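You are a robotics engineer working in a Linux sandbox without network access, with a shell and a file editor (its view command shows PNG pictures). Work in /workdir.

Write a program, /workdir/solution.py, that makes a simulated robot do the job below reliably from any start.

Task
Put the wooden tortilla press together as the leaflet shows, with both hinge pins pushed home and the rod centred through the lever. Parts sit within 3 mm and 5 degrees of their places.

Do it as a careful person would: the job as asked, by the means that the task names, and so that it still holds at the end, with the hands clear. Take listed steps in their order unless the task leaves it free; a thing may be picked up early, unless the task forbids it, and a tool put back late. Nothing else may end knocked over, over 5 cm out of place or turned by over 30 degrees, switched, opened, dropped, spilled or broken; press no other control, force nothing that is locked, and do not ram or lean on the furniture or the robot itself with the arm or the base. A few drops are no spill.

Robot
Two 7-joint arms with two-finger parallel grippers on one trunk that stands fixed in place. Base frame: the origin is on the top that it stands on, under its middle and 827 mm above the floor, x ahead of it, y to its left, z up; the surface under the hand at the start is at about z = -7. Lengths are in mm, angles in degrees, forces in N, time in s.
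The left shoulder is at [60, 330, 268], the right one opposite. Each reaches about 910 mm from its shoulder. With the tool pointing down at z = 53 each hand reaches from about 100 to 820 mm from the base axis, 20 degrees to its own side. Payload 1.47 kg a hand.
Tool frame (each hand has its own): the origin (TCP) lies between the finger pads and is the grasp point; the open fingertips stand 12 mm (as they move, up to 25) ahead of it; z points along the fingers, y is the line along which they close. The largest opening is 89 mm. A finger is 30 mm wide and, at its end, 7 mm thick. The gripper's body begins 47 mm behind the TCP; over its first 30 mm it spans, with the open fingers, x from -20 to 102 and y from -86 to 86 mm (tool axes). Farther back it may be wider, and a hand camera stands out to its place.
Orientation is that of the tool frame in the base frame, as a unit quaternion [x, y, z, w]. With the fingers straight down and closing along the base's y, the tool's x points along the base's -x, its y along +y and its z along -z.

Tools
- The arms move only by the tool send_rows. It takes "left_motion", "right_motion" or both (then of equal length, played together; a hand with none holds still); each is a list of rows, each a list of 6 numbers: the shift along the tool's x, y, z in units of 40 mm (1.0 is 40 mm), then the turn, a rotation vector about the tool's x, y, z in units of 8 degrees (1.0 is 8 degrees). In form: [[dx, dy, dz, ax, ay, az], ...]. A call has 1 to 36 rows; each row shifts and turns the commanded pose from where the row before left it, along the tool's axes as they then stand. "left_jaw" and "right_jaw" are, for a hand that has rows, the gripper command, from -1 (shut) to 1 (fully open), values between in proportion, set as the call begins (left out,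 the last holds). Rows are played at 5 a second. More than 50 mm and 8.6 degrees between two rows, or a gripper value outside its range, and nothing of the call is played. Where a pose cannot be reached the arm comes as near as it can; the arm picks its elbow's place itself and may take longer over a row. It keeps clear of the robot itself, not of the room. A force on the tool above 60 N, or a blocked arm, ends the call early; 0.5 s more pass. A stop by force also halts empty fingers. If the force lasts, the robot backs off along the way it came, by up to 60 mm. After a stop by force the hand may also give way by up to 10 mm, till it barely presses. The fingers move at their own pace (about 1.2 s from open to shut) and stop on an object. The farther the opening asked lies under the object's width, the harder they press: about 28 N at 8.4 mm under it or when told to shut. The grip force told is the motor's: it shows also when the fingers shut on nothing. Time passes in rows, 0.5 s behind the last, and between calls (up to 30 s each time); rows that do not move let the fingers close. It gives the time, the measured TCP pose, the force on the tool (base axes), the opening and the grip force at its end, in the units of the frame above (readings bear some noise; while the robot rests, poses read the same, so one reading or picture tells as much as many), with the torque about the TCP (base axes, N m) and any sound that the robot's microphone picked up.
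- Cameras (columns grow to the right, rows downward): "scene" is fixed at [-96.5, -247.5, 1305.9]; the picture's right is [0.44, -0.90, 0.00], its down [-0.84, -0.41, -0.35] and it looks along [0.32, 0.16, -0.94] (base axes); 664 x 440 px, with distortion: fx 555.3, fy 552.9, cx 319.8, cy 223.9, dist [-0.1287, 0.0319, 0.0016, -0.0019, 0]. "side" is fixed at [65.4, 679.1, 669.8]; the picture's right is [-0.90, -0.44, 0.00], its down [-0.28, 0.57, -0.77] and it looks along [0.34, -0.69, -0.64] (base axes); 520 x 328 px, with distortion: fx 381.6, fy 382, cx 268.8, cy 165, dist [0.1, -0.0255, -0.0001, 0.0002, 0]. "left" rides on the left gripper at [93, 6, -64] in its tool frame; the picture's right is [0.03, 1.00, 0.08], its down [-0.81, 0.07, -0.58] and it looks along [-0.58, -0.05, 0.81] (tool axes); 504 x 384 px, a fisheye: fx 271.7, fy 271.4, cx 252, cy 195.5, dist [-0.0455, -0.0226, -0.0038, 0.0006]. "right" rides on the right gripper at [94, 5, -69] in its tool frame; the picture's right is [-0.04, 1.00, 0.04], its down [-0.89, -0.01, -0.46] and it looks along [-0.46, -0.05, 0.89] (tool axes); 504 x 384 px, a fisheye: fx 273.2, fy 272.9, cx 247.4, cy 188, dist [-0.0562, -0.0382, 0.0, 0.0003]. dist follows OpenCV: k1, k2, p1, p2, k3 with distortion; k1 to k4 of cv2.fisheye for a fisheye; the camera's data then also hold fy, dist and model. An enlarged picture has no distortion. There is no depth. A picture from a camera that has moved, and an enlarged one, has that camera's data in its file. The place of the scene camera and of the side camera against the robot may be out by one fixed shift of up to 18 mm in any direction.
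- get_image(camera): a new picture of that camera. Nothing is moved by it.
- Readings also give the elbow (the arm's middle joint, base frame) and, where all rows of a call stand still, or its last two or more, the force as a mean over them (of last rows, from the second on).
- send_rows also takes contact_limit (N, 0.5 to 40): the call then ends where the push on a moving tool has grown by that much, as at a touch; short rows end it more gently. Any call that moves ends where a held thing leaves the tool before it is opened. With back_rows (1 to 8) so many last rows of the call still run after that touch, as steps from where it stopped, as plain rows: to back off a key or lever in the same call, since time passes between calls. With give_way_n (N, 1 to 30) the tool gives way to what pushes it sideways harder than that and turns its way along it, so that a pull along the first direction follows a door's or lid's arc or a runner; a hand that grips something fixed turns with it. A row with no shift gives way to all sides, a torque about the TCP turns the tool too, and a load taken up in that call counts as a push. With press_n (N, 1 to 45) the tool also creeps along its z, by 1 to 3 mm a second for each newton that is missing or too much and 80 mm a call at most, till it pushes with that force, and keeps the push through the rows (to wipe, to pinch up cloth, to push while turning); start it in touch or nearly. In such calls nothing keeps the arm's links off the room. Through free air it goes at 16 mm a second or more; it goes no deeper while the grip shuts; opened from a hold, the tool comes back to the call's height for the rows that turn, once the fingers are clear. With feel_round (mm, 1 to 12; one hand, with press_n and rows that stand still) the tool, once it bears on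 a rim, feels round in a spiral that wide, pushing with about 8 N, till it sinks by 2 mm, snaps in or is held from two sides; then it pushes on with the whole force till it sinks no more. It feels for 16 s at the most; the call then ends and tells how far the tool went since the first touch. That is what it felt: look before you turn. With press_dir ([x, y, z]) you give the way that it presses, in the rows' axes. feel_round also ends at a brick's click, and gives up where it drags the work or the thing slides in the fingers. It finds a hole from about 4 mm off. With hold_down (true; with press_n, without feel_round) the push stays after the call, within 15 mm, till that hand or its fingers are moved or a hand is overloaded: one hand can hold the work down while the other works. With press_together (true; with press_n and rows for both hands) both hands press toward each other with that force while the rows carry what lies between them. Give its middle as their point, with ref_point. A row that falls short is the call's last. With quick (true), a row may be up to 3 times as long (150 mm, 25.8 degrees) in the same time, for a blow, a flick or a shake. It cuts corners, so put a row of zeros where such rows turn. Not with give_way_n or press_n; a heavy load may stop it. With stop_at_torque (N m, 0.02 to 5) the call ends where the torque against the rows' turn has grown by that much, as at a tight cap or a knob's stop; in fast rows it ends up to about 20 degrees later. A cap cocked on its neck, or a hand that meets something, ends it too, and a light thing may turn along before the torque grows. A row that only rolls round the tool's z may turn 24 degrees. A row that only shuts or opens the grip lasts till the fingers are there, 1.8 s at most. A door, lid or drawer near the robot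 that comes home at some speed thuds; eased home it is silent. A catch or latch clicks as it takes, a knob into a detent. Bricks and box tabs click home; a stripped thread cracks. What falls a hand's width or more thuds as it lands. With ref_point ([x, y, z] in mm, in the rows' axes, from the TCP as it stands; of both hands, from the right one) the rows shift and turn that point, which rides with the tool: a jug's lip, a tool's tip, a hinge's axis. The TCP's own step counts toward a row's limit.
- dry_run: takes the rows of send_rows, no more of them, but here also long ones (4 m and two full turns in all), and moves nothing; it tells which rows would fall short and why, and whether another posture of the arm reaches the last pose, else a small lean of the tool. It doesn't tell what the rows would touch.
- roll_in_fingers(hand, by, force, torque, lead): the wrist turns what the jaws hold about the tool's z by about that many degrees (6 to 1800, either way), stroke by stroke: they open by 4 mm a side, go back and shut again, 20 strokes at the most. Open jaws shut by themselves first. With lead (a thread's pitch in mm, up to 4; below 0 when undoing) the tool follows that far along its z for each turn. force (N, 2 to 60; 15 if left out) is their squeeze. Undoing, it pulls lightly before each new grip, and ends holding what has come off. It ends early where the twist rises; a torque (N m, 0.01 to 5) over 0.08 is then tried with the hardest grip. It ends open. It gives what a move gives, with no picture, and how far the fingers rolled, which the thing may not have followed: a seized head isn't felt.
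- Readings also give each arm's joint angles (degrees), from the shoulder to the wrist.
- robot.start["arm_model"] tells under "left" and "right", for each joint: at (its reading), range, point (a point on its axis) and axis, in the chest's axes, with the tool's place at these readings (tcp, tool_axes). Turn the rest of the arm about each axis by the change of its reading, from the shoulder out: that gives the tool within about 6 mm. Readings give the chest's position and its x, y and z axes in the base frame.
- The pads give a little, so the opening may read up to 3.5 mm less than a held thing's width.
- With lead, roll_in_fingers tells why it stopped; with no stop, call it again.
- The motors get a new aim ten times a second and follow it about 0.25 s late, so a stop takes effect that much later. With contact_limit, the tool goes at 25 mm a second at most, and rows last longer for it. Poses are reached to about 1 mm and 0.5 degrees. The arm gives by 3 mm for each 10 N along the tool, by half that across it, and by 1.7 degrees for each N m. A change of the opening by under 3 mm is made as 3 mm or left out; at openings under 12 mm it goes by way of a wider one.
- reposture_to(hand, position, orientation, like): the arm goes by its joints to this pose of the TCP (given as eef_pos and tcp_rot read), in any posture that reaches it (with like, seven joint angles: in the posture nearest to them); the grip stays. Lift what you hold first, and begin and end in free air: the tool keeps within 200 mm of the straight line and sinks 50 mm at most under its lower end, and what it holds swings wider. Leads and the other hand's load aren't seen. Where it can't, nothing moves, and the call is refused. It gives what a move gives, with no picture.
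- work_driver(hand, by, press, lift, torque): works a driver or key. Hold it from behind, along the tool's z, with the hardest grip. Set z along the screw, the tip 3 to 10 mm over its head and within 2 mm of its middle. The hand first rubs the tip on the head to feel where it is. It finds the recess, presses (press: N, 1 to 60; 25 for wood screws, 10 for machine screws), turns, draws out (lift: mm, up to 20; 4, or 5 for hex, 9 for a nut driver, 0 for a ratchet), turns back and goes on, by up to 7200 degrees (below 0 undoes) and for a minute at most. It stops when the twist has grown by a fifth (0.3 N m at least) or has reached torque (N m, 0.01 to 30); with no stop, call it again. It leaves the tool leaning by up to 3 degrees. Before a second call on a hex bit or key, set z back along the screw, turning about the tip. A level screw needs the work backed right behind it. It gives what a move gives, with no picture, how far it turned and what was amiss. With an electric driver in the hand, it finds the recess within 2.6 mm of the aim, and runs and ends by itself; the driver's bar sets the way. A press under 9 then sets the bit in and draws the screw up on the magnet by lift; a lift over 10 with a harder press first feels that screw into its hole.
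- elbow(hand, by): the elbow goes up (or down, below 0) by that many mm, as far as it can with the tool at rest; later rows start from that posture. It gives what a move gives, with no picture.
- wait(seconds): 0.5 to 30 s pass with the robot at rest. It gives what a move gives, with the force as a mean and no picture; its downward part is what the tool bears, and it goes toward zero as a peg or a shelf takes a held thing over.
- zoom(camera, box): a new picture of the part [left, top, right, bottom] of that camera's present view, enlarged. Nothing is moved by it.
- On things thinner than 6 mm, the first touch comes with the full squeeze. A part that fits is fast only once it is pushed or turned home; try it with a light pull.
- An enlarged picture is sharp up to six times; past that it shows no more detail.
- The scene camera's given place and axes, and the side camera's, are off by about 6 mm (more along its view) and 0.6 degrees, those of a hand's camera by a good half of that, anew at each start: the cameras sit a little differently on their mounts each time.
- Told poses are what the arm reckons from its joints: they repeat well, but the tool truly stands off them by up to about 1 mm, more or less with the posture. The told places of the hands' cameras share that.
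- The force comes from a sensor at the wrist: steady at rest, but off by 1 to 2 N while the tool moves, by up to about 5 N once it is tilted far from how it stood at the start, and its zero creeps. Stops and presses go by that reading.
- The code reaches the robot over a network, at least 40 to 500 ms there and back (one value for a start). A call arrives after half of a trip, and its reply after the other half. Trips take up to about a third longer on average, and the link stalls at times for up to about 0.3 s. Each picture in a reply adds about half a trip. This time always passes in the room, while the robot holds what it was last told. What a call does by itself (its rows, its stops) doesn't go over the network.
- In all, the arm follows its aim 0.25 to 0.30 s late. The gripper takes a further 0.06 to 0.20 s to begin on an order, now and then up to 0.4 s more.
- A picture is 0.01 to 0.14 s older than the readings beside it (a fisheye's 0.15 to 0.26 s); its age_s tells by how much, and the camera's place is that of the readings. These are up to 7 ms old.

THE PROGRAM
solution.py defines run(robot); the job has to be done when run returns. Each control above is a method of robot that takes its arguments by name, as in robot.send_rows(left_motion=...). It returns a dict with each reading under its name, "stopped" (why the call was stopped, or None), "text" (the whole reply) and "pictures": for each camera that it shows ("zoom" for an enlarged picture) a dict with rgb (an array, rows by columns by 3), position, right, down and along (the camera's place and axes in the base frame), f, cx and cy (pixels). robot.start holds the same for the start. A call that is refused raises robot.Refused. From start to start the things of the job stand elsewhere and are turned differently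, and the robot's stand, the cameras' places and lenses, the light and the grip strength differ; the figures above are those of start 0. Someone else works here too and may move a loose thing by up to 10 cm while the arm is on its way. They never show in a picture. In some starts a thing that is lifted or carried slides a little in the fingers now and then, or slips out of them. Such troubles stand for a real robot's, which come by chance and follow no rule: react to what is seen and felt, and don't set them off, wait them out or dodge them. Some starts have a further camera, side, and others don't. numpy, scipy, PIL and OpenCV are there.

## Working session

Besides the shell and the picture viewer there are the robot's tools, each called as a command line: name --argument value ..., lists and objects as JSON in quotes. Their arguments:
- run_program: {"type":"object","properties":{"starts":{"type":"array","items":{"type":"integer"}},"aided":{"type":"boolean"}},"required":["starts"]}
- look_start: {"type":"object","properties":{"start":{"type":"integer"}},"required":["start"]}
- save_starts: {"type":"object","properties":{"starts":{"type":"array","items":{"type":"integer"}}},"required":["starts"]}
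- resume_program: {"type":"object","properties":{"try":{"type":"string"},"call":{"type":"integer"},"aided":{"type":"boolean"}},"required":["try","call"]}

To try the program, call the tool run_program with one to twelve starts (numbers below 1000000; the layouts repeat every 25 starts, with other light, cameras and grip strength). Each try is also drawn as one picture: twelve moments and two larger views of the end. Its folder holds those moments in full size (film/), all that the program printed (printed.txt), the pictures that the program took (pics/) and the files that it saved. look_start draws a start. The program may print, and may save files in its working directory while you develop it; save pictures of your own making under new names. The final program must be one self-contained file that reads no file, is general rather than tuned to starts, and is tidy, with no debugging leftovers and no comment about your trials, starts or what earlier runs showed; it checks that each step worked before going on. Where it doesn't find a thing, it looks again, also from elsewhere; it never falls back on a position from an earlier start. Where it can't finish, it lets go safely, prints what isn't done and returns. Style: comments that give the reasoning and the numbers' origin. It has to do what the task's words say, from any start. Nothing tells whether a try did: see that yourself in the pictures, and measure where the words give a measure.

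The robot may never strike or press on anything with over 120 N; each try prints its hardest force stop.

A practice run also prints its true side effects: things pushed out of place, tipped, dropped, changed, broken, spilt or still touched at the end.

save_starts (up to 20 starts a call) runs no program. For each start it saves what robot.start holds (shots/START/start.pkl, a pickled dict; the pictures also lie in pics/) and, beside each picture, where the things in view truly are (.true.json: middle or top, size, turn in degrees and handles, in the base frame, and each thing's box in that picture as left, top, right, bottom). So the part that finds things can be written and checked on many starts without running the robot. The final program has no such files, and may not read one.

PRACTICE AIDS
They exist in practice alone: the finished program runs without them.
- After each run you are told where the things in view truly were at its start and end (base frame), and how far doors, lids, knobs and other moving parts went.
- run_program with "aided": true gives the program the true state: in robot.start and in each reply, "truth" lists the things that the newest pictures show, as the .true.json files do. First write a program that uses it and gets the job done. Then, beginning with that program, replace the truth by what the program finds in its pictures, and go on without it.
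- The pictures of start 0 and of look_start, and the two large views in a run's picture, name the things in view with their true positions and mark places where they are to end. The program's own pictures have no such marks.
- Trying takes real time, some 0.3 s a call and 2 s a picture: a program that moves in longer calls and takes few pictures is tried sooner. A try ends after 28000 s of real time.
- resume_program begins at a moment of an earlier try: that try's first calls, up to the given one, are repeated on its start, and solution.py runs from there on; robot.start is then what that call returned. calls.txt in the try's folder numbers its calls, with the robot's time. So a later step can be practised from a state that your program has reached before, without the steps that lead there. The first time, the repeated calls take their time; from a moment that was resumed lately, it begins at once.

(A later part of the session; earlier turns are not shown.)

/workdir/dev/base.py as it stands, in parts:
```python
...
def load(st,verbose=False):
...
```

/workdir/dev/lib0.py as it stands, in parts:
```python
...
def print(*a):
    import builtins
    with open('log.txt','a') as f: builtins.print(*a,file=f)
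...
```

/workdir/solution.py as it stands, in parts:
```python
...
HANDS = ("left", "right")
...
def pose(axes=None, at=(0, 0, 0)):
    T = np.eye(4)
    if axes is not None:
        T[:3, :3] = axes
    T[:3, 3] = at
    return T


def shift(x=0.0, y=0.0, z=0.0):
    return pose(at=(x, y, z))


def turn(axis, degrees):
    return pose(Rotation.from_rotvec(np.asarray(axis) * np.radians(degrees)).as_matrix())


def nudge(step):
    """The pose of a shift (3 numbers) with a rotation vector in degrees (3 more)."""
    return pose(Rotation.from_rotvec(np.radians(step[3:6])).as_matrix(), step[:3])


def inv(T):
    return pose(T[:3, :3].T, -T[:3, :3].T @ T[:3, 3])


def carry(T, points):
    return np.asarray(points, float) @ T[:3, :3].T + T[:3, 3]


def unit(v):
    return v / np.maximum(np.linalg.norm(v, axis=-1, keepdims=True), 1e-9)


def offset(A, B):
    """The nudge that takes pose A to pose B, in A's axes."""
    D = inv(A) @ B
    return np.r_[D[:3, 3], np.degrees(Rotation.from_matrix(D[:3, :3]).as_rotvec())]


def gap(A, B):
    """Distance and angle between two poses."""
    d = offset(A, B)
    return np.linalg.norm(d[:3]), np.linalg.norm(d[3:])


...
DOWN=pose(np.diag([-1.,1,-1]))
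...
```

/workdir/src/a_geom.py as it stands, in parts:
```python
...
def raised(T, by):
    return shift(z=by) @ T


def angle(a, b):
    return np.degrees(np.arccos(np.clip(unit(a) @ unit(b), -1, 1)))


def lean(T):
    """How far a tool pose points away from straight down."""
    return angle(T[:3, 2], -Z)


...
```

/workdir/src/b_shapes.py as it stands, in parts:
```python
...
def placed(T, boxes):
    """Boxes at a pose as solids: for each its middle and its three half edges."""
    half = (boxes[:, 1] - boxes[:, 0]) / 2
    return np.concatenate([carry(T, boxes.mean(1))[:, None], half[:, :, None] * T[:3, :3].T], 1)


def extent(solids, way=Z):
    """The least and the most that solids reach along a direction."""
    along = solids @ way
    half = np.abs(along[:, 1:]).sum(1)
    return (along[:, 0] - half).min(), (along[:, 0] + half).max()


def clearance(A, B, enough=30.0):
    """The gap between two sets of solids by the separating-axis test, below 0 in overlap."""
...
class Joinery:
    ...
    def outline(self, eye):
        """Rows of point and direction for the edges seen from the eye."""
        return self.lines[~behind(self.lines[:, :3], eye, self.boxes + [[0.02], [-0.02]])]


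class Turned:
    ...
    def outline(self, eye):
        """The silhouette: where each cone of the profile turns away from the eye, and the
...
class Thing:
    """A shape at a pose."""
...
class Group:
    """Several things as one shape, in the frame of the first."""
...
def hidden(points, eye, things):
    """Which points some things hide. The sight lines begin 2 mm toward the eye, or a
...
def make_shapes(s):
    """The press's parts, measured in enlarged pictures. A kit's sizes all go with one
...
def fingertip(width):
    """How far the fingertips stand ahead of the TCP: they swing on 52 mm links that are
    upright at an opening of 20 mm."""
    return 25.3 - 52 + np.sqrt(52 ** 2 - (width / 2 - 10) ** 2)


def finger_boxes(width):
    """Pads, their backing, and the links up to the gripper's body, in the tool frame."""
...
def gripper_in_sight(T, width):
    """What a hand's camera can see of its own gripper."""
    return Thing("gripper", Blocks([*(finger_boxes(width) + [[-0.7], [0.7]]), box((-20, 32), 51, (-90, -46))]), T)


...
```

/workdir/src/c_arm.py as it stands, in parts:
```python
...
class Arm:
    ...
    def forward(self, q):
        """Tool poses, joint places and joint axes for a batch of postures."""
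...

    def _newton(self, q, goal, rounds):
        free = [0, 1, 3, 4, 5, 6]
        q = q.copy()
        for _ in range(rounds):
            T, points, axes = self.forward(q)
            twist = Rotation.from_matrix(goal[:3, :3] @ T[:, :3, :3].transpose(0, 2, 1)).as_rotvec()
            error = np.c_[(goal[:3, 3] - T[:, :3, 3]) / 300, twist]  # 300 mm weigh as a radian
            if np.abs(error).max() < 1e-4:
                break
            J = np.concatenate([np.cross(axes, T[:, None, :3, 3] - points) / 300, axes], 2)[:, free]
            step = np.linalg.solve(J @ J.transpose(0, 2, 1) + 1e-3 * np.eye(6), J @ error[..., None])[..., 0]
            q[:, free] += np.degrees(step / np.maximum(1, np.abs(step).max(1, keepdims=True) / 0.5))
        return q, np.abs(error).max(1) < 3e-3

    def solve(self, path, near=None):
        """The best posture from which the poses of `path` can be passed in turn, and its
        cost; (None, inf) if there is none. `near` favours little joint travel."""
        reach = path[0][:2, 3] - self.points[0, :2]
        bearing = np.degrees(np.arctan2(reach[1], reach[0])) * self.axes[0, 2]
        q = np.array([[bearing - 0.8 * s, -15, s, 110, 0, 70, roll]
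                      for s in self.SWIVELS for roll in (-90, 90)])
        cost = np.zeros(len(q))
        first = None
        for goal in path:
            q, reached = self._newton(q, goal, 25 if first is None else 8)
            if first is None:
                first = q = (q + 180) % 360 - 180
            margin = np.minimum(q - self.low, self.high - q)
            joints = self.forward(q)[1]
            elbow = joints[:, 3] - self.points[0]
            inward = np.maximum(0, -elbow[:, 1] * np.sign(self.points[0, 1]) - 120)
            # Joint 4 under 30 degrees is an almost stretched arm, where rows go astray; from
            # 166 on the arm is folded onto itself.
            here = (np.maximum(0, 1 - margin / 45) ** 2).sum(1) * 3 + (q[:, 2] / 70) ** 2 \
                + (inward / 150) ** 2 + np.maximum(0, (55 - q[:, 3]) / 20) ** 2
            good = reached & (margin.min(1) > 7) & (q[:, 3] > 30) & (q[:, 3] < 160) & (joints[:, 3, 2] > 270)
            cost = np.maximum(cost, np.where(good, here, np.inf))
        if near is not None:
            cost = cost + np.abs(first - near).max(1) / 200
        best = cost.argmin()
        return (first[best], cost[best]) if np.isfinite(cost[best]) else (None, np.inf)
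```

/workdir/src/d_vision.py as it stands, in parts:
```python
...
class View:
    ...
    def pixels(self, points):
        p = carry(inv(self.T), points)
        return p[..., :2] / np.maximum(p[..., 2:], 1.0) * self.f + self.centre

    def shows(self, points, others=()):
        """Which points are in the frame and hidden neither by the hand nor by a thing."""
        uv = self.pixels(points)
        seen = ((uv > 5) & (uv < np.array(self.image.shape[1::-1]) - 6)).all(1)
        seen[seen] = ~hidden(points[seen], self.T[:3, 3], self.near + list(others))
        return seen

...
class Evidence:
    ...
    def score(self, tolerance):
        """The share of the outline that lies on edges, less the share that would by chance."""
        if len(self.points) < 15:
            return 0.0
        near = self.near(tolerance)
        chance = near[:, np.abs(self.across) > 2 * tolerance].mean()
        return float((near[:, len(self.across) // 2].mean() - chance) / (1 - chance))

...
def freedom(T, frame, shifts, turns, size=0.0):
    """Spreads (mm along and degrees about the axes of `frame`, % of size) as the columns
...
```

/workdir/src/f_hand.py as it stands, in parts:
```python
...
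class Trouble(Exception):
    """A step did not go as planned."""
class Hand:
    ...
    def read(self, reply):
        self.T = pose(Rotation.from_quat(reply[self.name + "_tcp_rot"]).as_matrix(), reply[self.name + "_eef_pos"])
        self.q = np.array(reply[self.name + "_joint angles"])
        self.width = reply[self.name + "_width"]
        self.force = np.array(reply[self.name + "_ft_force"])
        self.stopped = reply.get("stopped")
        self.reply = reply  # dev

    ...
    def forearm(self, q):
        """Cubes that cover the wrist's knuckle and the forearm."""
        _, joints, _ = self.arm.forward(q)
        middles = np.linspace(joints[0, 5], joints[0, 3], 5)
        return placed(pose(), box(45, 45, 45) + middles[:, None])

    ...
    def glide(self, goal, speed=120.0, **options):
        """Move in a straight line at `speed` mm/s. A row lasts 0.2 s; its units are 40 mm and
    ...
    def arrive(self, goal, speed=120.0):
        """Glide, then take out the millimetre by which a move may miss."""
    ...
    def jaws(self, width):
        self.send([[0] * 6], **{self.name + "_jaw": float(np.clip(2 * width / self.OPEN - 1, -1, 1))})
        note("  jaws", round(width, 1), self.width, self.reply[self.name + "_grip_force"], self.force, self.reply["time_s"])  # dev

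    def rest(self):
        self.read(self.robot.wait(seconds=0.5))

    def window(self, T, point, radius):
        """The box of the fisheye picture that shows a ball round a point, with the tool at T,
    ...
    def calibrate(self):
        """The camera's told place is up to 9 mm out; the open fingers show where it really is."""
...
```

```bash
cd /workdir && python - <<'E'
s=open('src/c_arm.py').read()
s=s.replace('''        """The best posture from which the poses of `path` can be passed in turn, and its
        cost; (None, inf) if there is none. `near` favours little joint travel."""''','''        """The best postures in which to pass the poses of `path` in turn, and their cost;
        (None, inf) if there are none. `near` favours little joint travel."""''')
s=s.replace('''        first = None
        for goal in path:
            q, reached = self._newton(q, goal, 25 if first is None else 8)
            if first is None:
                first = q = (q + 180) % 360 - 180
''','''        postures = []
        for goal in path:
            q, reached = self.toward(q, goal, 8 if postures else 25)
            q = q if postures else (q + 180) % 360 - 180
            postures.append(q)
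''').replace("np.abs(first - near)","np.abs(postures[0] - near)").replace("return (first[best], cost[best])","return (np.array(postures)[:, best], cost[best])")
s=s.replace('''    def _newton(self, q, goal, rounds):
''','''    def toward(self, q, goal, rounds):
        """Newton steps from a batch of postures to a tool pose, with joint 3 held."""
''')
open('src/c_arm.py','w').write(s)
E
cat > src/g_plan.py <<'E'


# ---------------------------------------------------------------------------
# Planning: where parts belong, how to hold them, and how the hand gets there
# ---------------------------------------------------------------------------

# A part's place in the base's frame; it goes in along its own axis `way`, by `depth` mm.
Seat = namedtuple("Seat", "kind T way depth")
Grasp = namedtuple("Grasp", "T width cost")  # the tool in the part's frame
# Where to let go of a part, and the stretch (in its frame) along which it goes there.
Goal = namedtuple("Goal", "T run seat")
Move = namedtuple("Move", "cost hand part grasp opening goal")

ROUND = ("pin", "rod")
STEEPEST = 62  # leaning more, the cable box would touch the table
HEADROOM = 135  # the finished press stands 114 mm above the table


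def leaflet_steps(s):
    """The leaflet's steps 2 to 7 (step 1 is the base, which lies ready)."""
    def pair(kind, x, y, z, way, depth):
        return [Seat(kind, shift(side * x * s, y * s, z * s) @ turn(Z, 90 + 90 * side), way, depth * s)
                for side in (-1, 1)]

    def single(kind, y, z, way, depth):
        return pair(kind, 0, y, z, way, depth)[:1]

    return {"short posts in the wide-set mortises": pair("short post", 68, 110.5, 21, -Z, 18),
            "plate between the short posts": single("plate", 20.9, 38, -Z, 30),
            "hinge pins pushed home": pair("pin", 65, 110.5, 28.3, X, 48),
            "tall posts in the close-set mortises": pair("tall post", 22.75, -112, 43, -Z, 18),
            "lever between the tall posts": single("lever", -2, 72, -Z, 28),
            "rod centred through the lever": single("rod", -112, 72.2, X, 79.8)}


def symmetries(kind):
    """Turns of a part that leave it looking the same."""
    flips = (0,) if kind in ("base", "plate", "lever", "pin") else (0, 180)
    rolls = range(-60, 61, 15) if kind in ROUND else (0,)
    return [turn(Z, flip) @ turn(X, roll) for flip in flips for roll in rolls]


def nearest_form(kind, wanted, T):
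    """Of the poses that look the same as `wanted`, the one nearest to T."""
    best = max((wanted @ S for S in symmetries(kind)), key=lambda P: np.trace(P[:3, :3].T @ T[:3, :3]))
    return best @ turn(X, offset(best, T)[3]) if kind in ROUND else best


def grasps(part):
    """Ways to pinch a part as it lies, with the fingertips clear of what it lies on."""
    boxes, up = part.shape.boxes, part.T[2, :3]
    face, yaws, rolls, full, limits = boxes[0].copy(), (0, 180), (0,), 600, []
    if part.kind in ROUND:
        # A cylinder touches the pads along a line, which has to lie 2.5 mm inside them.
        face, rolls, full = face + [[3, 0, 0], [0, 0, 0]], range(-30, 31, 15), 70
        face[:, 2] = -2.5, 2.5
    if part.kind == "pin":
        # The pads end short of the head's inner face, so it goes home in one push.
        spots, limits = [(face[1, 0] - 12, 0, 3)], [(-X, 1.5 - face[1, 0])]
    elif part.kind == "rod":
        # Between the cradles to begin with; by its last 12 mm to push it through.
        face[1, 0] -= 3
        spots = [(side * x, 0, 4) for side in (-1, 1) for x in (6, 20, 0.7 * boxes[0, 1, 0] + 16.9)]
    elif part.kind == "plate":
        face = boxes[2]
        spots, limits = [face.mean(0)], [(Z, face[0, 2] + 2.5)]
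    elif part.kind == "lever":
        spots, yaws, limits = [(0, y, 0) for y in (0, -25, 25)], (90, 270), [(Z, face[0, 2] + 2.5)]
    else:
        heights = np.arange(face[1, 2] - 12, face[0, 2] + 15, -22)
        spots, yaws, limits = [(0, 0, z) for z in heights], (0, 90, 180, 270), [(Z, face[0, 2] + 4)]
    floor = extent(placed(pose(), boxes), up)[0]
    for spot, yaw, roll, pitch in itertools.product(np.array(spots), yaws, rolls, range(-180, 180, 15)):
        G = turn(X, roll) @ turn(Z, yaw) @ DOWN @ turn(Y, pitch)
        if lean(part.T @ G) > STEEPEST:
            continue
        across = 0 if yaw % 180 else 1
        width = face[1, across] - face[0, across]
        x, y, z = G[:3, :3].T
        tip = spot + 11 * z
        for normal, least in limits + [(up, floor + min(2.5, 0.12 * width))]:
            short = least - (tip @ normal - 15.3 * abs(x @ normal) - (width / 2 + 12) * abs(y @ normal))
            way = unit(normal - (normal @ y) * y)
            tip = tip + way * max(short, 0) / max(way @ normal, 0.1)
        G[:3, 3] = tip - fingertip(width) * z
        touching = np.stack(np.meshgrid(*(np.linspace(*face[:, i], 1 if i == across else 40) for i in range(3))), -1)
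        on_pad = (np.abs((touching - tip) @ x) < 15) & (np.abs((touching - tip) @ z + 19.5) < 19.5)
        share = on_pad.mean() * np.diff(face, axis=0).prod() / width / full
        if share > 0.3:
            yield Grasp(G, width, 2 * max(0, 1 - share) + np.linalg.norm(spot - spots[0]) / 100 * (part.kind != "rod"))


class Bench:
    """What is known of the table and the things on it, and the planning that needs it."""

    def __init__(self, hands):
        self.hands = hands
        self.table, self.scale, self.shapes = 0.0, 1.0, make_shapes(1.0)
        self.fixed, self.press, self.loose = [], [], []  # press: the base, then what is mounted
        # The robot's own mast and the round columns of its arms.
        self.trunk = placed(pose(), np.array([box(32, 32, (0, 900)), box(62, 62, (0, 40))] + [
            box(x, y, (0, 330)) + (*hand.shoulder[:2], 0) for hand in hands for x, y in ((66, 40), (40, 66))]))

    @property
    def base(self):
        return self.press[0]

    def things(self, without=()):
        return [t for t in self.fixed + self.press + self.loose if t not in without]

    def solids(self, without=()):
        table = placed(shift(z=self.table), np.array([box((-100, 1100), 500, (-40, 0))]))
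        return np.concatenate([table, self.trunk] + [t.solids() for t in self.things(without)])

    def aloft(self, hand, T, load=None):
        """The pose straight above T at which the hand and its load pass over everything."""
        return raised(T, self.table + HEADROOM - extent(hand.solids(T, 30, load))[0])

    def posture(self, hand, path, obstacles):
        """The first posture for a path of tool poses and its cost, if the forearm has room."""
        postures, cost = hand.arm.solve(path, hand.q)
        if postures is None or min(clearance(hand.forearm(q), obstacles) for q in postures) < 3:
            return None, np.inf
        return postures[0], cost

    def room(self, hand, path, width, obstacles):
        """How wide the fingers may open along a path near things, and the cost of the squeeze."""
        best = np.inf, None
        for spare, cost in ((16, 0), (8, 0.5)):
            solids = np.concatenate([hand.solids(T, w) for T in path for w in (width, width + spare)])
            if cost < best[0] and clearance(solids, obstacles, 1) > 0.3:
                solids[:, 0, 2] += 7  # so that the top below the fingertips does not count
                beside = clearance(solids, obstacles, 8)
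                if beside > 1.2:
                    best = min(best, (cost + 3 / beside - 3 / 8, width + spare))
        return best

    def visit(self, hand, part, grasp, path, obstacles):
        """The cost of coming down onto a path of a part's poses, and the opening to use there."""
        path = [T @ grasp.T for T in path]
        cost, opening = self.room(hand, path, grasp.width, obstacles)
        if opening is not None:
            above = self.aloft(hand, path[0], part.at(inv(grasp.T)))
            cost += self.posture(hand, [above] + path, obstacles)[1]
        return cost, opening

    def seat_goals(self, seats, part, grasp):
        """The ways in which a part in this grasp can go into one of the seats, with their costs."""
        for seat in seats:
            home = self.base.T @ seat.T
            engaged = self.engaged(part, seat)
            for T in [nearest_form(part.kind, home, part.T)] if engaged else [home @ S for S in symmetries(part.kind)]:
                way = -seat.way if part.kind == "rod" and grasp.T[0, 3] > 0 else seat.way
                # Pads that would meet the post leave the last of the way to a second grasp.
                mouth = extent(placed(pose(), part.shape.boxes), way)[1] - seat.depth
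                short = max(0, extent(placed(grasp.T, finger_boxes(grasp.width)[:1]), way)[1] + 1.4 - mouth)
                run = (T[:3, 3] - part.T[:3, 3]) @ T[:3, :3] @ way if engaged else seat.depth + 8
                if short == 0 or run - short > 32:
                    yield short / 20, Goal(T @ pose(at=-short * way), (run - short) * way, seat)

    def misfit(self, part, seat):
        """How far a part is from a seat: along the way in, across it, and in degrees."""
        step = offset(nearest_form(part.kind, self.base.T @ seat.T, part.T), part.T)
        along = step[:3] @ seat.way
        return abs(along), np.linalg.norm(step[:3] - along * seat.way), np.linalg.norm(step[3:])

    def engaged(self, part, seat):
        along, across, twist = self.misfit(part, seat)
        return along < seat.depth - 4 and across < 5 and twist < 10

    def plan(self, part, goals, without=(), bound=np.inf):
        """The cheapest move of a part to one of `goals(part, grasp)`, or None."""
        obstacles = self.solids([part, *without])
        options = [(grasp.cost + cost + (lean(part.T @ grasp.T) / 40) ** 2 + (lean(goal.T @ grasp.T) / 40) ** 2,
                    index, grasp, goal)
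                   for index, grasp in enumerate(grasps(part)) for cost, goal in goals(part, grasp)
                   if lean(goal.T @ grasp.T) < STEEPEST]
        best, picks = None, {}
        for (cost, index, grasp, goal), hand in itertools.product(sorted(options, key=lambda o: o[0]), self.hands):
            if cost > bound - 1:  # hardly any pair of visits costs less than 1
                break
            if (index, hand) not in picks:
                snug = clearance(hand.solids(part.T @ grasp.T, grasp.width + 12), part.solids(), 3) < 2
                picks[index, hand] = (np.inf, None) if snug else self.visit(hand, part, grasp, [part.T], obstacles)
            total, opening = picks[index, hand]
            if cost + total < bound:
                total += cost + self.visit(hand, part, grasp, way_in(goal), obstacles)[0]
                if total < bound:
                    best, bound = Move(total, hand, part, grasp, opening, goal), total
        return best

    def route(self, hand, start, end, splits=3):
        """Postures to pass so that the swing from one posture to another meets nothing."""
        count = int(np.abs(end - start).max() / 8) + 2
        path = hand.arm.forward(np.linspace(start, end, count))[0]
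        obstacles = self.solids()
        gaps = [clearance(hand.solids(T, hand.width, hand.load), obstacles, 15) for T in path]
        lows = [extent(hand.solids(T, hand.width, hand.load))[0] for T in path]
        blocked = min(gaps) < min(gaps[0], gaps[-1]) - 3
        if not blocked and min(lows) > min(lows[0], lows[-1]) - 12 and count < 14:
            return [end]
        if not splits:
            if min(gaps) < 3:
                raise Trouble("no free way for the arm")
            return [end]
        middle = (start + end) / 2
        T = hand.arm.forward(middle)[0][0]
        T = raised(T, max(0, (lows[0] + lows[-1]) / 2 - extent(hand.solids(T, hand.width, hand.load))[0]))
        if blocked:  # the only tall things stand far ahead of the arms or right between them
            T = shift(np.clip(330 - T[0, 3], -40, 40), 0, 30) @ T
        (moved,), (reached,) = hand.arm.toward(middle[None], T, 15)
        middle = moved if reached and moved[3] < 162 else middle
        return self.route(hand, start, middle, splits - 1) + self.route(hand, middle, end, splits - 1)

    def viewpoint(self, hand, points, radius, liked, eyes, others, slant=30):
        """A posture and tool pose, near the `liked` pose, from which the camera sees most of the
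        points, and sees them from another side than the earlier `eyes` did."""
        target = (points.min(0) + points.max(0)) / 2
        heading = np.degrees(np.arctan2(-liked[0, 1], liked[1, 1]))
        stances = [liked] + [turn(Z, heading + yaw) @ DOWN @ turn(Y, pitch)
                             for yaw in (0, -40, 40, -90, 90, 180) for pitch in (0, 20)]
        options = [liked]
        for stance, u, v in itertools.product(stances, (-0.4, -0.2, 0, 0.2, 0.4), (-0.45, -0.15, 0.15)):
            T = self.aloft(hand, stance, hand.load)
            camera = T @ hand.mount
            ray = camera[:3, :3] @ unit(np.array([u, v, 1]))
            if ray[2] < -0.5:
                distance = max((target[2] - camera[2, 3]) / ray[2], radius / 0.55)
                options.append(pose(at=target - distance * ray - camera[:3, 3]) @ T)

        def merit(T):
            eye = (T @ hand.mount)[:3, 3]
            near = [gripper_in_sight(T, hand.width)] + ([hand.load.at(T @ hand.load.T)] if hand.load else [])
            seen = (1 - hidden(points, eye, near + others).mean()) * hand.window(T, target, radius)[1]
            apart = min([35] + [angle(eye - target, e - target) for e in eyes]) / 35
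            distance, twist = gap(liked, T)
            return seen * (1 + apart) - (max(0, angle(eye - target, Z) - slant) / 35) ** 2 - distance / 1500 - twist / 250

        obstacles = self.solids()
        for T in sorted(options, key=merit, reverse=True):
            if clearance(hand.solids(T, hand.width, hand.load), obstacles, 16) > 15:
                q, cost = self.posture(hand, [T], obstacles)
                if cost < 4:
                    return q, T
        raise Trouble("no place to look from")


def way_in(goal):
    """A part's poses from the start of its run to where it is let go."""
    return [goal.T @ pose(at=-share * goal.run) for share in (1, 0.5, 0)]
E
cat > src/h_job.py <<'E'


# ---------------------------------------------------------------------------
# The job
# ---------------------------------------------------------------------------

FOUND = 0.25  # a shape that is there scores 0.4 to 0.9, one that is not under 0.2


class Job:
    def __init__(self, robot):
        self.robot = robot
        self.hands = [Hand(robot, name) for name in HANDS]
        self.bench = Bench(self.hands)
        self.hand = None  # the one at work; the other is parked

    # -- getting about ------------------------------------------------------

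    def swing(self, hand, q, T):
        if gap(hand.T, T)[0] < 3 and np.abs(q - hand.q).max() < 10 and gap(hand.T, T)[1] < 1:
            return
        for posture in self.bench.route(hand, hand.q, q)[:-1]:
            hand.swing(posture, hand.arm.forward(posture)[0][0])
        hand.swing(q, T)

    def go(self, hand, path):
        """Swing to the first pose of a path, in a posture that suits the rest of it."""
        q, _ = self.bench.posture(hand, path, self.bench.solids())
        if q is None:
            raise Trouble("out of reach")
        self.swing(hand, q, path[0])

    def use(self, hand):
        """Let one hand have the table to itself: the other waits out to its side."""
        if hand is not self.hand:
            other = next(h for h in self.hands if h is not hand)
            side = np.sign(other.shoulder[1])
            self.go(other, [shift(100, side * 740, 250) @ turn(Z, 180) @ DOWN])
            self.hand = hand

    def rise(self):
        above = self.bench.aloft(self.hand, self.hand.T, self.hand.load)
        if above[2, 3] > self.hand.T[2, 3] + 3:
            self.hand.glide(above)

    # -- looking ------------------------------------------------------------

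    def look(self, points, radius, count, liked, without, earlier=(), slant=30):
        """Views of some points from `count` well-spaced places."""
        hand, views = self.hand, list(earlier)
        for _ in range(count):
            self.swing(hand, *self.bench.viewpoint(hand, points, radius, liked, [v.T[:3, 3] for v in views],
                                                   self.bench.things(without), slant))
            hand.rest()
            if not hand.calibrated and hand.width > 88:
                hand.calibrate()
            views += hand.views((points.min(0) + points.max(0)) / 2, radius)
        return views

    def refit(self, part, views, doubt=3.0, on_press=False):
        """Correct a loose part's pose from views; gives the fit's score."""
        length = np.ptp(part.shape.boxes, axis=(0, 1)).max()
        spread = freedom(part.T, pose(), doubt * np.array([1, 1, 0.6]), doubt * np.array([30, 30, 60]) / length)
        found = fit(part.shape, part.T, views, spread, self.bench.things([part]))
        note("refit", part.kind, len(views), round(found.score, 2), offset(part.T, found.T))  # dev
        show("refit", views, [part.at(found.T)], self.bench.things([part]))  # dev
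        if found.score > FOUND:
            part.T = upright(found.T) if part.kind in ROUND else found.T
        return found.score

    def refit_press(self, views, about, doubt=3.0):
        """Correct the pose of the base, and all that is mounted on it, from views."""
        bench = self.bench
        T = bench.base.T
        found = fit(Group(bench.press), T, views, freedom(T, pose(), (doubt, doubt, 0.8), (0, 0, doubt / 3)),
                    bench.things(bench.press), carry(inv(T), about), most=450)
        note("refit press", len(views), round(found.score, 2), offset(T, found.T))  # dev
        show("press", views, [Thing("g", Group(bench.press), found.T)], bench.things(bench.press))  # dev
        if found.score > FOUND:
            for thing in bench.press:
                thing.T = found.T @ inv(T) @ thing.T
        return found.score

    def refit_load(self):
        """See how the part sits in the fingers; the pads leave it three ways to slide."""
        hand = self.hand
        load, hand.load = hand.load, None
        lines = load.shape.outline(carry(inv(load.T), hand.mount[:3, 3]))
        points = carry(hand.T @ load.T, lines[:, :3])
        middle = carry(hand.T, (45, 0, 25)) if load.kind in ("plate", "lever") else (points.min(0) + points.max(0)) / 2
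        views = hand.views(middle, np.linalg.norm(points - middle, axis=1).max() + 8)
        if load.kind == "lever":
            views += hand.views(carry(hand.T, (-50, 0, 10)), 50)
        hand.load = load
        for view in views:
            view.T, view.near = hand.mount, [gripper_in_sight(pose(), hand.width + 1)]
        spread = freedom(load.T, pose(), (2, 0.4, 2), (0.5, 3, 0.7))
        found = fit(load.shape, load.T, views, spread, about=carry(inv(load.T), (0, 0, 15)), tolerance=0.4, most=500)
        note("in hand", load.kind, round(found.score, 2), offset(pose(at=(0, 0, 15)), found.T @ inv(load.T) @ pose(at=(0, 0, 15))))  # dev
        show("hand", views, [load.at(found.T)], [])  # dev
        if found.score > FOUND:
            load.T = found.T
        return found.score

    def inspect(self, part, liked, earlier=()):
        points, radius = landmarks([part])
        return self.look(points, radius, 2, liked, [part], earlier)

    # -- handling -----------------------------------------------------------

    def take(self, move):
        bench, hand, part, grasp = self.bench, move.hand, move.part, move.grasp
        self.use(hand)
        planned = part.T
        views = self.inspect(part, bench.aloft(hand, part.T @ grasp.T))
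        if self.refit(part, views) < FOUND:
            raise Lost(part)
        if max(gap(nearest_form(part.kind, planned, part.T), part.T)) > 4:
            raise Trouble("the part lies otherwise than thought")
        pick = part.T @ grasp.T
        self.go(hand, [bench.aloft(hand, pick, part.at(inv(grasp.T))), pick])
        over = extent(part.solids())[1] + 12 - extent(placed(pick, finger_boxes(move.opening)))[0]
        hand.glide(raised(pick, over), **{hand.name + "_jaw": 2 * move.opening / hand.OPEN - 1})
        hand.rest()
        last = hand.views(carry(pick, (0, 0, 15)), 55)
        if self.refit(part, views + last, 1.0) < FOUND or self.refit(part.at(part.T), last, 0.3) < FOUND / 2:
            raise Lost(part)
        pick = part.T @ grasp.T
        hand.arrive(raised(pick, over - 7))
        hand.glide(pick, 25, contact_limit=8)
        if hand.stopped:
            raise Trouble("the fingers met something")
        hand.arrive(pick)
        hand.jaws(0)
        if not -5 < hand.width - grasp.width < 2:
            hand.jaws(move.opening)
            raise Lost(part)
        hand.load = part.at(inv(grasp.T))
        bench.loose.remove(part)

    def deliver(self, move):
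        bench, hand, part, goal = self.bench, self.hand, move.part, move.goal
        on_base = inv(bench.base.T) @ goal.T
        mouth = carry(goal.T, seat_mouth(goal, part))
        if not bench.engaged(part, goal.seat):
            self.rise()
            path = [T @ inv(hand.load.T) for T in way_in(goal)]
            above = bench.aloft(hand, path[0], hand.load)
            points, radius = landmarks(bench.press, mouth, 110 if part.kind == "plate" else 60)
            views = self.look(points, radius, 2, above, bench.press)
            if self.refit_press(views, mouth) < FOUND:
                raise Trouble("base not found")
            goal = goal._replace(T=bench.base.T @ on_base)
            self.refit_load()
            path = [T @ inv(hand.load.T) for T in way_in(goal)]
            self.go(hand, [bench.aloft(hand, path[0], hand.load)] + path)
            hand.glide(path[0])
            hand.rest()
            self.refit_load()
            if part.kind != "plate":
                self.refit_press(views + hand.views(mouth, 60), mouth, 1.0)
            goal = goal._replace(T=bench.base.T @ on_base)
            hand.arrive(goal.T @ pose(at=5 * unit(goal.run) - goal.run) @ inv(hand.load.T))
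        start = hand.T @ hand.load.T
        whole = offset(start, goal.T @ pose(at=(1.5 if part.kind != "rod" else 0) * unit(goal.run)))
        for k in range(1, 7):
            hand.glide(start @ nudge(whole * k / 6) @ inv(hand.load.T), 10, contact_limit=15)
            if hand.stopped:
                break
        part.T = hand.T @ hand.load.T
        note("pushed", bench.misfit(part, goal.seat))  # dev
        hand.jaws(move.grasp.width + 10)
        hand.load = None
        bench.loose.append(part)
        self.rise()
        points, radius = landmarks([part])
        views = self.look(points, max(radius, 70), 2, hand.T, [part])
        self.refit_press(views, mouth)
        self.refit(part, views)
        note("seen", part.kind, np.array(bench.misfit(part, goal.seat)))  # dev

    def step(self, seats):
        bench = self.bench
        for _ in range(4):
            parts = [t for t in bench.loose if t.kind == seats[0].kind]
            for part, seat in itertools.product(parts, list(seats)):
                if np.all(np.array(bench.misfit(part, seat)) < (1.5, 1.5, 3)):
                    seats[:] = [s for s in seats if s is not seat]
                    bench.loose.remove(part)
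                    bench.press.append(part)
            if not seats:
                return
            moves = [bench.plan(part, lambda p, g: bench.seat_goals(seats, p, g)) for part in parts if part in bench.loose]
            move = min(filter(None, moves), key=lambda m: m.cost)
            note("MOVE", move.part.kind, move.hand.name, round(move.cost, 2), (move.part.T @ move.grasp.T)[:3, 3], "lean", round(lean(move.part.T @ move.grasp.T)), round(lean(move.goal.T @ move.grasp.T)), move.grasp.T[:3, 3], move.grasp.T[:3, 0], move.opening)  # dev
            try:
                self.take(move)
                self.deliver(move)
            except Trouble as trouble:
                note("TROUBLE", repr(trouble))  # dev
                self.rise()
                self.survey()
        raise Trouble("too many attempts")

    def work(self):
        self.survey()
        for name, seats in leaflet_steps(self.bench.scale).items():
            self.step(seats)


class Lost(Trouble):
    pass


def upright(T):
    """The pose of a round part, rolled about its axis so that its z points upward."""
    return T @ turn(X, np.degrees(np.arctan2(-T[2, 1], T[2, 2])))


def landmarks(things, near=None, within=np.inf):
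    """Some points on things' edges as seen from above, and the radius of a ball round them."""
    T = things[0].T
    points = carry(T, Group(things).outline(carry(inv(T), T[:3, 3] + 500 * Z))[:, :3])
    if near is not None:
        points = points[np.linalg.norm(points - near, axis=1) < within]
    points = points[::max(1, len(points) // 60)]
    return points, np.linalg.norm(points - (points.min(0) + points.max(0)) / 2, axis=1).max() + 25


def seat_mouth(goal, part):
    """The point of a part, in its own frame, that has to fit closely."""
    boxes = part.shape.boxes
    if part.kind == "plate":
        return boxes[1].mean(0)
    if part.kind == "lever":
        return np.array([0, boxes[0, 0, 1] + 13, 0])
    way = unit(goal.run)
    return way * (extent(placed(pose(), boxes), way)[1] + 8) - goal.run


def run(robot):
    Job(robot).work()
E
cat > dev/hooks.py <<'E'


# ---- dev hooks ----
import os, pickle, time, traceback
np.set_printoptions(suppress=True, linewidth=200, precision=2)
_t0 = time.time(); _n = [0]
def note(*a):
    with open('log.txt', 'a') as f: print(f'{time.time()-_t0:4.0f}', *a, file=f)
def show(tag, views, things, others):
    ims = []
    for v in views:
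        im = (255*(v.rgb/255.)**0.7).astype('u1')
        for t in things:
            L = carry(t.T, t.shape.outline(carry(inv(t.T), v.T[:3, 3]))[:, :3]); L = L[v.shows(L, others)]
            u = np.round(v.pixels(L)).astype(int); im[u[:, 1], u[:, 0]] = (0, 255, 0)
        ims.append(cv2.resize(im, (504, 504)))
    _n[0] += 1
    if ims: cv2.imwrite(f'f{_n[0]:03d}_{tag}.jpg', np.hstack(ims[-4:])[..., ::-1], [cv2.IMWRITE_JPEG_QUALITY, 90]); note('   pic', _n[0])
_run = run
def run(robot):
    try: _run(robot)
    except BaseException:
        note(traceback.format_exc()); raise
E
cat > dev/aided.py <<'E'
KIND={'press base':'base','short hinge post':'short post','tall lever post':'tall post','hinge pin':'pin','pressing plate':'plate','press lever':'lever','lever rod':'rod','tortilla press board':'board','tortilla press leaflet':'leaflet'}
def from_truth(b,tr):
    s=[t for t in tr if 'board' in t['name']][0]['size'][0]/780;b.scale=s;b.shapes=make_shapes(s)
    level=[t for t in tr if 'base' in t['name']][0]['centre'][2]-15*s;b.table=level-10*s
    first=not b.press;b.loose=[];b.fixed=[]
    for t in tr:
        k=KIND.get(t['name'])
        if not k: continue
        T=pose(at=t['centre'])@turn(Z,t['yaw']+180*(k=='pin'))@turn(Y,6*(k=='pin'))
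        if k=='board': T[2,3]=level
        if k=='leaflet': T[2,3]=b.table;T=T@shift(y=-96.5)@turn(X,63)
        th=Thing(k,b.shapes[k],T)
        if k in('board','leaflet'): b.fixed.append(th)
        elif k=='base':
            if first: b.press.append(th)
        elif not any(p.kind==k and gap(p.T,T)[0]<8 for p in b.press): b.loose.append(th)
def _survey(self):
    from_truth(self.bench,self.robot.get_image(camera='scene')['truth'] if self.bench.press else self.robot.start['truth'])
Job.survey=_survey
E
cat > build.py <<'E'
import sys,glob,re
src=''.join(open(f).read() for f in sorted(glob.glob('/workdir/src/[a-y]_*.py')))
if 'final' in sys.argv:
    src=''.join(l for l in src.splitlines(True) if not l.rstrip().endswith('# dev'))
else:
    src="import os\nos.environ['OMP_NUM_THREADS']='1';os.environ['OPENBLAS_NUM_THREADS']='1'\n"+src+open('/workdir/dev/hooks.py').read()
    for a in sys.argv[1:]: src+=open(f'/workdir/dev/{a}.py').read()
open('/workdir/solution.py','w').write(src);compile(src,'solution.py','exec');print(len(src.splitlines()),'lines')
E
cat > dev/t_plan.py <<'E'
exec(open('dev/base.py').read());exec(open('dev/aided.py').read())
note=print
class R: pass
for st in map(int,sys.argv[1:]):
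    r=R();r.start=pickle.load(open(f'shots/{st}/start.pkl','rb'));tr=json.load(open(f'shots/{st}/pics/000_scene.true.json'))['things']
    j=Job(r);b=j.bench;from_truth(b,tr);print('start',st)
    for name,seats in leaflet_steps(b.scale).items():
        while seats:
            t=time.time()
            ms=[b.plan(p,lambda p,g:b.seat_goals(seats,p,g)) for p in b.loose if p.kind==seats[0].kind]
            ms=[m for m in ms if m]
            if not ms:
                print('  NONE',name,round(time.time()-t,1));p=[p for p in b.loose if p.kind==seats[0].kind][0];p.T=b.base.T@seats.pop().T;b.loose.remove(p);b.press.append(p);continue
            m=min(ms,key=lambda m:m.cost)
            print('  ',m.part.kind,m.hand.name,round(m.cost,2),'lean',round(lean(m.part.T@m.grasp.T)),round(lean(m.goal.T@m.grasp.T)),m.grasp.T[:3,3].round(),m.grasp.T[:3,0].round(1),round(m.opening-m.grasp.width),m.goal.run.round(),round(time.time()-t,1))
            m.part.T=m.goal.T
            if b.misfit(m.part,m.goal.seat)[0]<1:
                seats[:]=[s for s in seats if s is not m.goal.seat];b.loose.remove(m.part);b.press.append(m.part)
E
python dev/t_plan.py 0 1 10
```

```text
start 0
   short post left 0.87 lean 0 0 [-0. -0. 26.] [-0. -1. -0.] 16 [ -0.  -0. -26.] 0.4
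   short post left 1.38 lean 15 15 [-0. -4. 26.] [-0.  -1.  -0.3] 16 [ -0.  -0. -26.] 0.2
   plate right 2.87 lean 0 0 [  0. -20.  29.] [ 1. -0. -0.] 16 [ -0.  -0. -33.] 0.1
  NONE plate between the short posts 0.0
   pin left 2.85 lean 16 0 [-32.  -5.  23.] [-1.  0. -0.] 16 [56.  0.  0.] 1.5
   pin right 3.95 lean 26 15 [-26.  -6.  26.] [ 1.   0.1 -0.3] 8 [47.  0.  0.] 0.4
   pin left 2.53 lean 0 0 [-32.  -4.  17.] [ 1. -0. -0.] 16 [9. 0. 0.] 0.2
   tall post left 1.02 lean 0 0 [ 0.  0. 48.] [ 0.  1. -0.] 16 [ -0.  -0. -26.] 0.4
   tall post right 1.49 lean 0 0 [ 0. -0. 25.] [ 1. -0. -0.] 16 [ -0.  -0. -26.] 0.5
  NONE lever between the tall posts 0.0
   rod left 3.74 lean 15 21 [-46.   0.  25.] [-1.   0.   0.3] 16 [81.  0.  0.] 1.6
   rod left 2.94 lean 0 0 [-49.   4.  21.] [-1. -0. -0.] 16 [6. 0. 0.] 0.3
start 1
   short post left 0.63 lean 0 0 [-0.  0. 25.] [-1.  0. -0.] 16 [ -0.  -0. -26.] 0.2
   short post right 1.63 lean 15 15 [-0. -4. 26.] [-0.  -1.  -0.3] 16 [ -0.  -0. -26.] 0.4
   plate right 2.13 lean 0 0 [  0. -20.  29.] [ 1. -0. -0.] 16 [ -0.  -0. -33.] 0.1
  NONE plate between the short posts 0.0
   pin left 1.65 lean 21 15 [-25.   0.  21.] [-1.   0.   0.3] 16 [46.  0.  0.] 0.8
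   pin left 2.08 lean 15 15 [-24.  -0.  22.] [ 1.  -0.  -0.3] 16 [45.  0.  0.] 1.0
   pin left 1.81 lean 21 15 [-25.   0.  21.] [-1.   0.   0.3] 16 [46.  0.  0.] 0.9
   pin left 2.04 lean 0 0 [-31.   0.  19.] [ 1. -0. -0.] 16 [10.  0.  0.] 0.6
   pin left 2.27 lean 0 0 [-31.   0.  19.] [-1.  0. -0.] 16 [10.  0.  0.] 0.2
   tall post right 0.93 lean 0 0 [-0.  0. 25.] [-1.  0. -0.] 16 [ -0.  -0. -26.] 1.4
   tall post right 2.38 lean 15 15 [ 4. -0. 46.] [ 1.  -0.  -0.3] 16 [ -0.  -0. -26.] 1.1
  NONE lever between the tall posts 0.0
   rod left 3.93 lean 15 33 [46.  0. 25.] [ 1.  -0.   0.3] 16 [-80.  -0.  -0.] 1.3
   rod right 2.43 lean 0 0 [49. -9. 19.] [ 1. -0. -0.] 16 [-6. -0. -0.] 0.3
start 10
   short post right 1.19 lean 0 0 [ 0.  0. 26.] [ 0.  1. -0.] 16 [ -0.  -0. -26.] 0.4
   short post left 1.63 lean 15 15 [ 4. -0. 26.] [ 1.  -0.  -0.3] 16 [ -0.  -0. -26.] 0.3
   plate right 2.14 lean 0 0 [  0. -20.  29.] [ 1. -0. -0.] 16 [ -0.  -0. -33.] 0.1
  NONE plate between the short posts 0.0
   pin left 1.9 lean 21 15 [-25.   0.  21.] [-1.   0.   0.3] 16 [46.  0.  0.] 1.6
   pin left 2.17 lean 21 15 [-25.  -0.  21.] [ 1.  -0.  -0.3] 16 [46.  0.  0.] 1.6
   pin left 2.49 lean 0 0 [-32.   0.  19.] [ 1. -0. -0.] 16 [10.  0.  0.] 0.9
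   pin right 2.72 lean 0 0 [-32.   0.  19.] [-1.  0. -0.] 16 [10.  0.  0.] 0.2
   tall post left 0.96 lean 0 0 [-0. -0. 48.] [-0. -1. -0.] 16 [ -0.  -0. -26.] 0.4
   tall post right 1.75 lean 0 0 [-0. -0. 48.] [-0. -1. -0.] 16 [ -0.  -0. -26.] 0.9
  NONE lever between the tall posts 0.0
   rod left 3.77 lean 15 21 [-46.   0.  25.] [-1.   0.   0.3] 16 [81.  0.  0.] 1.0
   rod left 2.92 lean 0 0 [-50.   4.  21.] [-1. -0. -0.] 16 [6. 0. 0.] 0.3
```

```bash
cd /workdir && python - <<'E'
s=open('src/g_plan.py').read()
s=s.replace("for normal, least in limits + [(up, floor + min(2.5, 0.12 * width))]:","for normal, least in 3 * ([(up, floor + min(2.5, 0.12 * width))] + limits):")
s=s.replace("(cost + 3 / beside - 3 / 8, width + spare)","(cost + (8 - beside) ** 2 / 40, width + spare)")
a=s.index("                way = -seat.way if");b=s.index("    def misfit")
s=s[:a]+'''                way = -seat.way if part.kind == "rod" and grasp.T[0, 3] > 0 else seat.way
                run = (T[:3, 3] - part.T[:3, 3]) @ T[:3, :3] @ way if engaged else seat.depth + 8
                # Pads that would meet the post leave the last of the way to a second grasp.
                mouth = extent(placed(pose(), part.shape.boxes), way)[1] - seat.depth
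                short = extent(placed(grasp.T, finger_boxes(grasp.width)[:1]), way)[1] + 1.4 - mouth
                if part.kind not in ROUND or short <= 0:
                    if engaged or part.kind != "rod":  # too weak a hold to carry it by
                        yield 0, Goal(T, run * way, seat)
                elif run - short > 36 and grasp.cost < 0.8:
                    yield 2.5, Goal(T @ pose(at=-(short + 2) * way), (run - short - 2) * way, seat)

'''+s[b:]
open('src/g_plan.py','w').write(s)
E
python dev/t_plan.py 0 1 10 && python build.py aided
```

```text
start 0
   short post left 0.86 lean 0 0 [-0. -0. 26.] [-0. -1. -0.] 16 [ -0.  -0. -26.] 0.4
   short post left 1.38 lean 15 15 [-0. -4. 26.] [-0.  -1.  -0.3] 16 [ -0.  -0. -26.] 0.2
   plate right 2.63 lean 0 0 [  0. -20.  29.] [ 1. -0. -0.] 16 [ -0.  -0. -38.] 0.1
   pin left 2.8 lean 16 0 [-32.  -5.  23.] [-1.  0. -0.] 16 [56.  0.  0.] 1.2
   pin right 5.18 lean 31 0 [-32. -13.  26.] [-1.  0. -0.] 16 [56.  0.  0.] 0.3
   tall post left 1.02 lean 0 0 [ 0.  0. 48.] [ 0.  1. -0.] 16 [ -0.  -0. -26.] 0.5
   tall post right 1.49 lean 0 0 [ 0. -0. 25.] [ 1. -0. -0.] 16 [ -0.  -0. -26.] 0.5
   lever left 1.24 lean 0 0 [ 0.  0. 17.] [ 0.  1. -0.] 16 [ -0.  -0. -36.] 0.1
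   rod left 4.61 lean 15 21 [-2.  0. 25.] [-1.   0.   0.3] 16 [35.  0.  0.] 1.4
   rod left 2.59 lean 0 0 [-49.   4.  21.] [-1. -0. -0.] 16 [52.  0.  0.] 0.3
start 1
   short post left 0.63 lean 0 0 [-0.  0. 25.] [-1.  0. -0.] 16 [ -0.  -0. -26.] 0.2
   short post right 1.63 lean 15 15 [-0. -4. 26.] [-0.  -1.  -0.3] 16 [ -0.  -0. -26.] 0.4
   plate right 1.89 lean 0 0 [  0. -20.  29.] [ 1. -0. -0.] 16 [ -0.  -0. -37.] 0.1
   pin left 2.12 lean 6 0 [-31.   0.  19.] [-1.  0. -0.] 16 [55.  0.  0.] 0.8
   pin left 4.23 lean 6 0 [-31.   0.  19.] [-1.  0. -0.] 8 [55.  0.  0.] 0.4
   tall post right 0.93 lean 0 0 [-0.  0. 25.] [-1.  0. -0.] 16 [ -0.  -0. -26.] 1.5
   tall post right 2.38 lean 15 15 [ 4. -0. 46.] [ 1.  -0.  -0.3] 16 [ -0.  -0. -26.] 1.2
   lever right 5.0 lean 30 30 [ -0. -32.  21.] [-0.  -0.9 -0.5] 8 [ -0.  -0. -35.] 0.1
   rod left 4.73 lean 0 15 [-6. -0. 22.] [ 1. -0. -0.] 16 [41.  0.  0.] 1.3
   rod right 2.2 lean 0 0 [-49.  -4.  21.] [ 1. -0. -0.] 16 [45.  0.  0.] 0.4
start 10
   short post right 1.19 lean 0 0 [ 0.  0. 26.] [ 0.  1. -0.] 16 [ -0.  -0. -26.] 0.5
   short post left 1.63 lean 15 15 [ 4. -0. 26.] [ 1.  -0.  -0.3] 16 [ -0.  -0. -26.] 0.3
   plate right 1.89 lean 0 0 [  0. -20.  29.] [ 1. -0. -0.] 16 [ -0.  -0. -38.] 0.1
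   pin right 2.14 lean 6 0 [-32.   0.  19.] [-1.  0. -0.] 16 [56.  0.  0.] 1.4
   pin left 2.48 lean 6 0 [-32.   0.  19.] [ 1. -0. -0.] 16 [56.  0.  0.] 0.6
   tall post left 0.96 lean 0 0 [-0. -0. 48.] [-0. -1. -0.] 16 [ -0.  -0. -26.] 0.4
   tall post right 1.73 lean 0 0 [-0. -0. 48.] [-0. -1. -0.] 16 [ -0.  -0. -26.] 0.9
   lever left 1.24 lean 0 0 [ 0.  0. 17.] [ 0.  1. -0.] 16 [ -0.  -0. -36.] 0.1
   rod left 4.73 lean 15 21 [-2.  0. 25.] [-1.   0.   0.3] 16 [35.  0.  0.] 1.2
   rod left 2.56 lean 0 0 [-50.   4.  21.] [-1. -0. -0.] 16 [52.  0.  0.] 0.2
1261 lines
```

run_program --starts '[10,0]' --aided true

```text
start 10: the program crashed; ended at 157 s after 133 calls; force stops 0; side effects: none; picture: runs/011_start10/film.png
truly, at the start (base frame, mm): press base middle [340.0, 3.0, 23.0], turned -96.0 degrees; short hinge post middle [353.0, -299.0, 32.0], turned 140.0 degrees; tall lever post middle [201.0, -200.0, 54.0], turned -137.0 degrees; hinge pin middle [461.0, 334.0, 15.0], turned -149.0 degrees; short hinge post middle [501.0, -380.0, 32.0], turned -112.0 degrees; tall lever post middle [435.0, -338.0, 54.0], turned -35.0 degrees; hinge pin middle [509.0, -153.0, 15.0], turned -93.0 degrees; pressing plate middle [301.0, 225.0, 31.0], turned -6.0 degrees; press lever middle [352.0, -149.0, 19.0], turned 90.0 degrees; lever rod middle [233.0, -299.0, 22.0], turned 92.0 degrees; tortilla press board middle [349.0, -16.0, 11.0], turned -88.0 degrees; tortilla press leaflet middle [713.0, 22.0, 131.0], turned -85.0 degrees
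truly, at the end (base frame, mm): press base middle [343.0, 4.0, 23.0], turned -96.0 degrees; short hinge post middle [355.0, -299.0, 32.0], turned 140.0 degrees; tall lever post middle [202.0, -200.0, 54.0], turned -137.0 degrees; hinge pin middle [461.0, 336.0, 15.0], turned -150.0 degrees; short hinge post middle [459.0, 60.0, 44.0], turned -96.0 degrees; tall lever post middle [437.0, -337.0, 54.0], turned -34.0 degrees; hinge pin middle [512.0, -153.0, 15.0], turned -92.0 degrees; pressing plate middle [302.0, 225.0, 31.0], turned -5.0 degrees; press lever middle [353.0, -149.0, 19.0], turned 90.0 degrees; lever rod middle [235.0, -299.0, 22.0], turned 92.0 degrees; tortilla press board middle [351.0, -16.0, 11.0], turned -88.0 degrees; tortilla press leaflet middle [713.0, 22.0, 131.0], turned -85.0 degrees
Traceback (most recent call last):
  File "solution.py", line 1240, in run
    try: _run(robot)
         ~~~~^^^^^^^
  File "solution.py", line 1219, in run
    Job(robot).work()
    ~~~~~~~~~~~~~~~^^
  File "solution.py", line 1185, in work
    self.step(seats)
    ~~~~~~~~~^^^^^^^
  File "solution.py", line 1180, in step
    raise Trouble("too many attempts")
<run_path>.Trouble: too many attempts

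start 0: the program crashed; ended at 191 s after 163 calls; force stops 0; side effects: none; picture: runs/011_start0/film.png
truly, at the start (base frame, mm): press base middle [342.0, 4.0, 18.0], turned -93.0 degrees; short hinge post middle [293.0, -333.0, 27.0], turned -133.0 degrees; tall lever post middle [190.0, -150.0, 49.0], turned -149.0 degrees; hinge pin middle [373.0, 351.0, 10.0], turned -23.0 degrees; short hinge post middle [511.0, -56.0, 27.0], turned 40.0 degrees; tall lever post middle [433.0, -362.0, 49.0], turned 95.0 degrees; hinge pin middle [425.0, -227.0, 10.0], turned -131.0 degrees; pressing plate middle [290.0, 215.0, 26.0], turned 83.0 degrees; press lever middle [340.0, -137.0, 14.0], turned 88.0 degrees; lever rod middle [211.0, -267.0, 17.0], turned 87.0 degrees; tortilla press board middle [352.0, 3.0, 6.0], turned -93.0 degrees; tortilla press leaflet middle [689.0, -62.0, 126.0], turned -98.0 degrees
truly, at the end (base frame, mm): press base middle [334.0, 4.0, 18.0], turned -92.0 degrees; short hinge post middle [453.0, 67.0, 49.0], turned -92.0 degrees; tall lever post middle [189.0, -150.0, 49.0], turned -149.0 degrees; hinge pin middle [373.0, 351.0, 10.0], turned -23.0 degrees; short hinge post middle [441.0, -67.0, 39.0], turned -92.0 degrees; tall lever post middle [433.0, -362.0, 49.0], turned 95.0 degrees; hinge pin middle [425.0, -227.0, 10.0], turned -131.0 degrees; pressing plate middle [289.0, 215.0, 26.0], turned 83.0 degrees; press lever middle [340.0, -137.0, 14.0], turned 88.0 degrees; lever rod middle [211.0, -267.0, 17.0], turned 87.0 degrees; tortilla press leaflet middle [689.0, -62.0, 126.0], turned -98.0 degrees; tortilla press board middle [352.0, 3.0, 6.0], turned -93.0 degrees
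Traceback (most recent call last):
  File "solution.py", line 1240, in run
    try: _run(robot)
         ~~~~^^^^^^^
  File "solution.py", line 1219, in run
    Job(robot).work()
    ~~~~~~~~~~~~~~~^^
  File "solution.py", line 1185, in work
    self.step(seats)
    ~~~~~~~~~^^^^^^^
  File "solution.py", line 1180, in step
    raise Trouble("too many attempts")
<run_path>.Trouble: too many attempts
```

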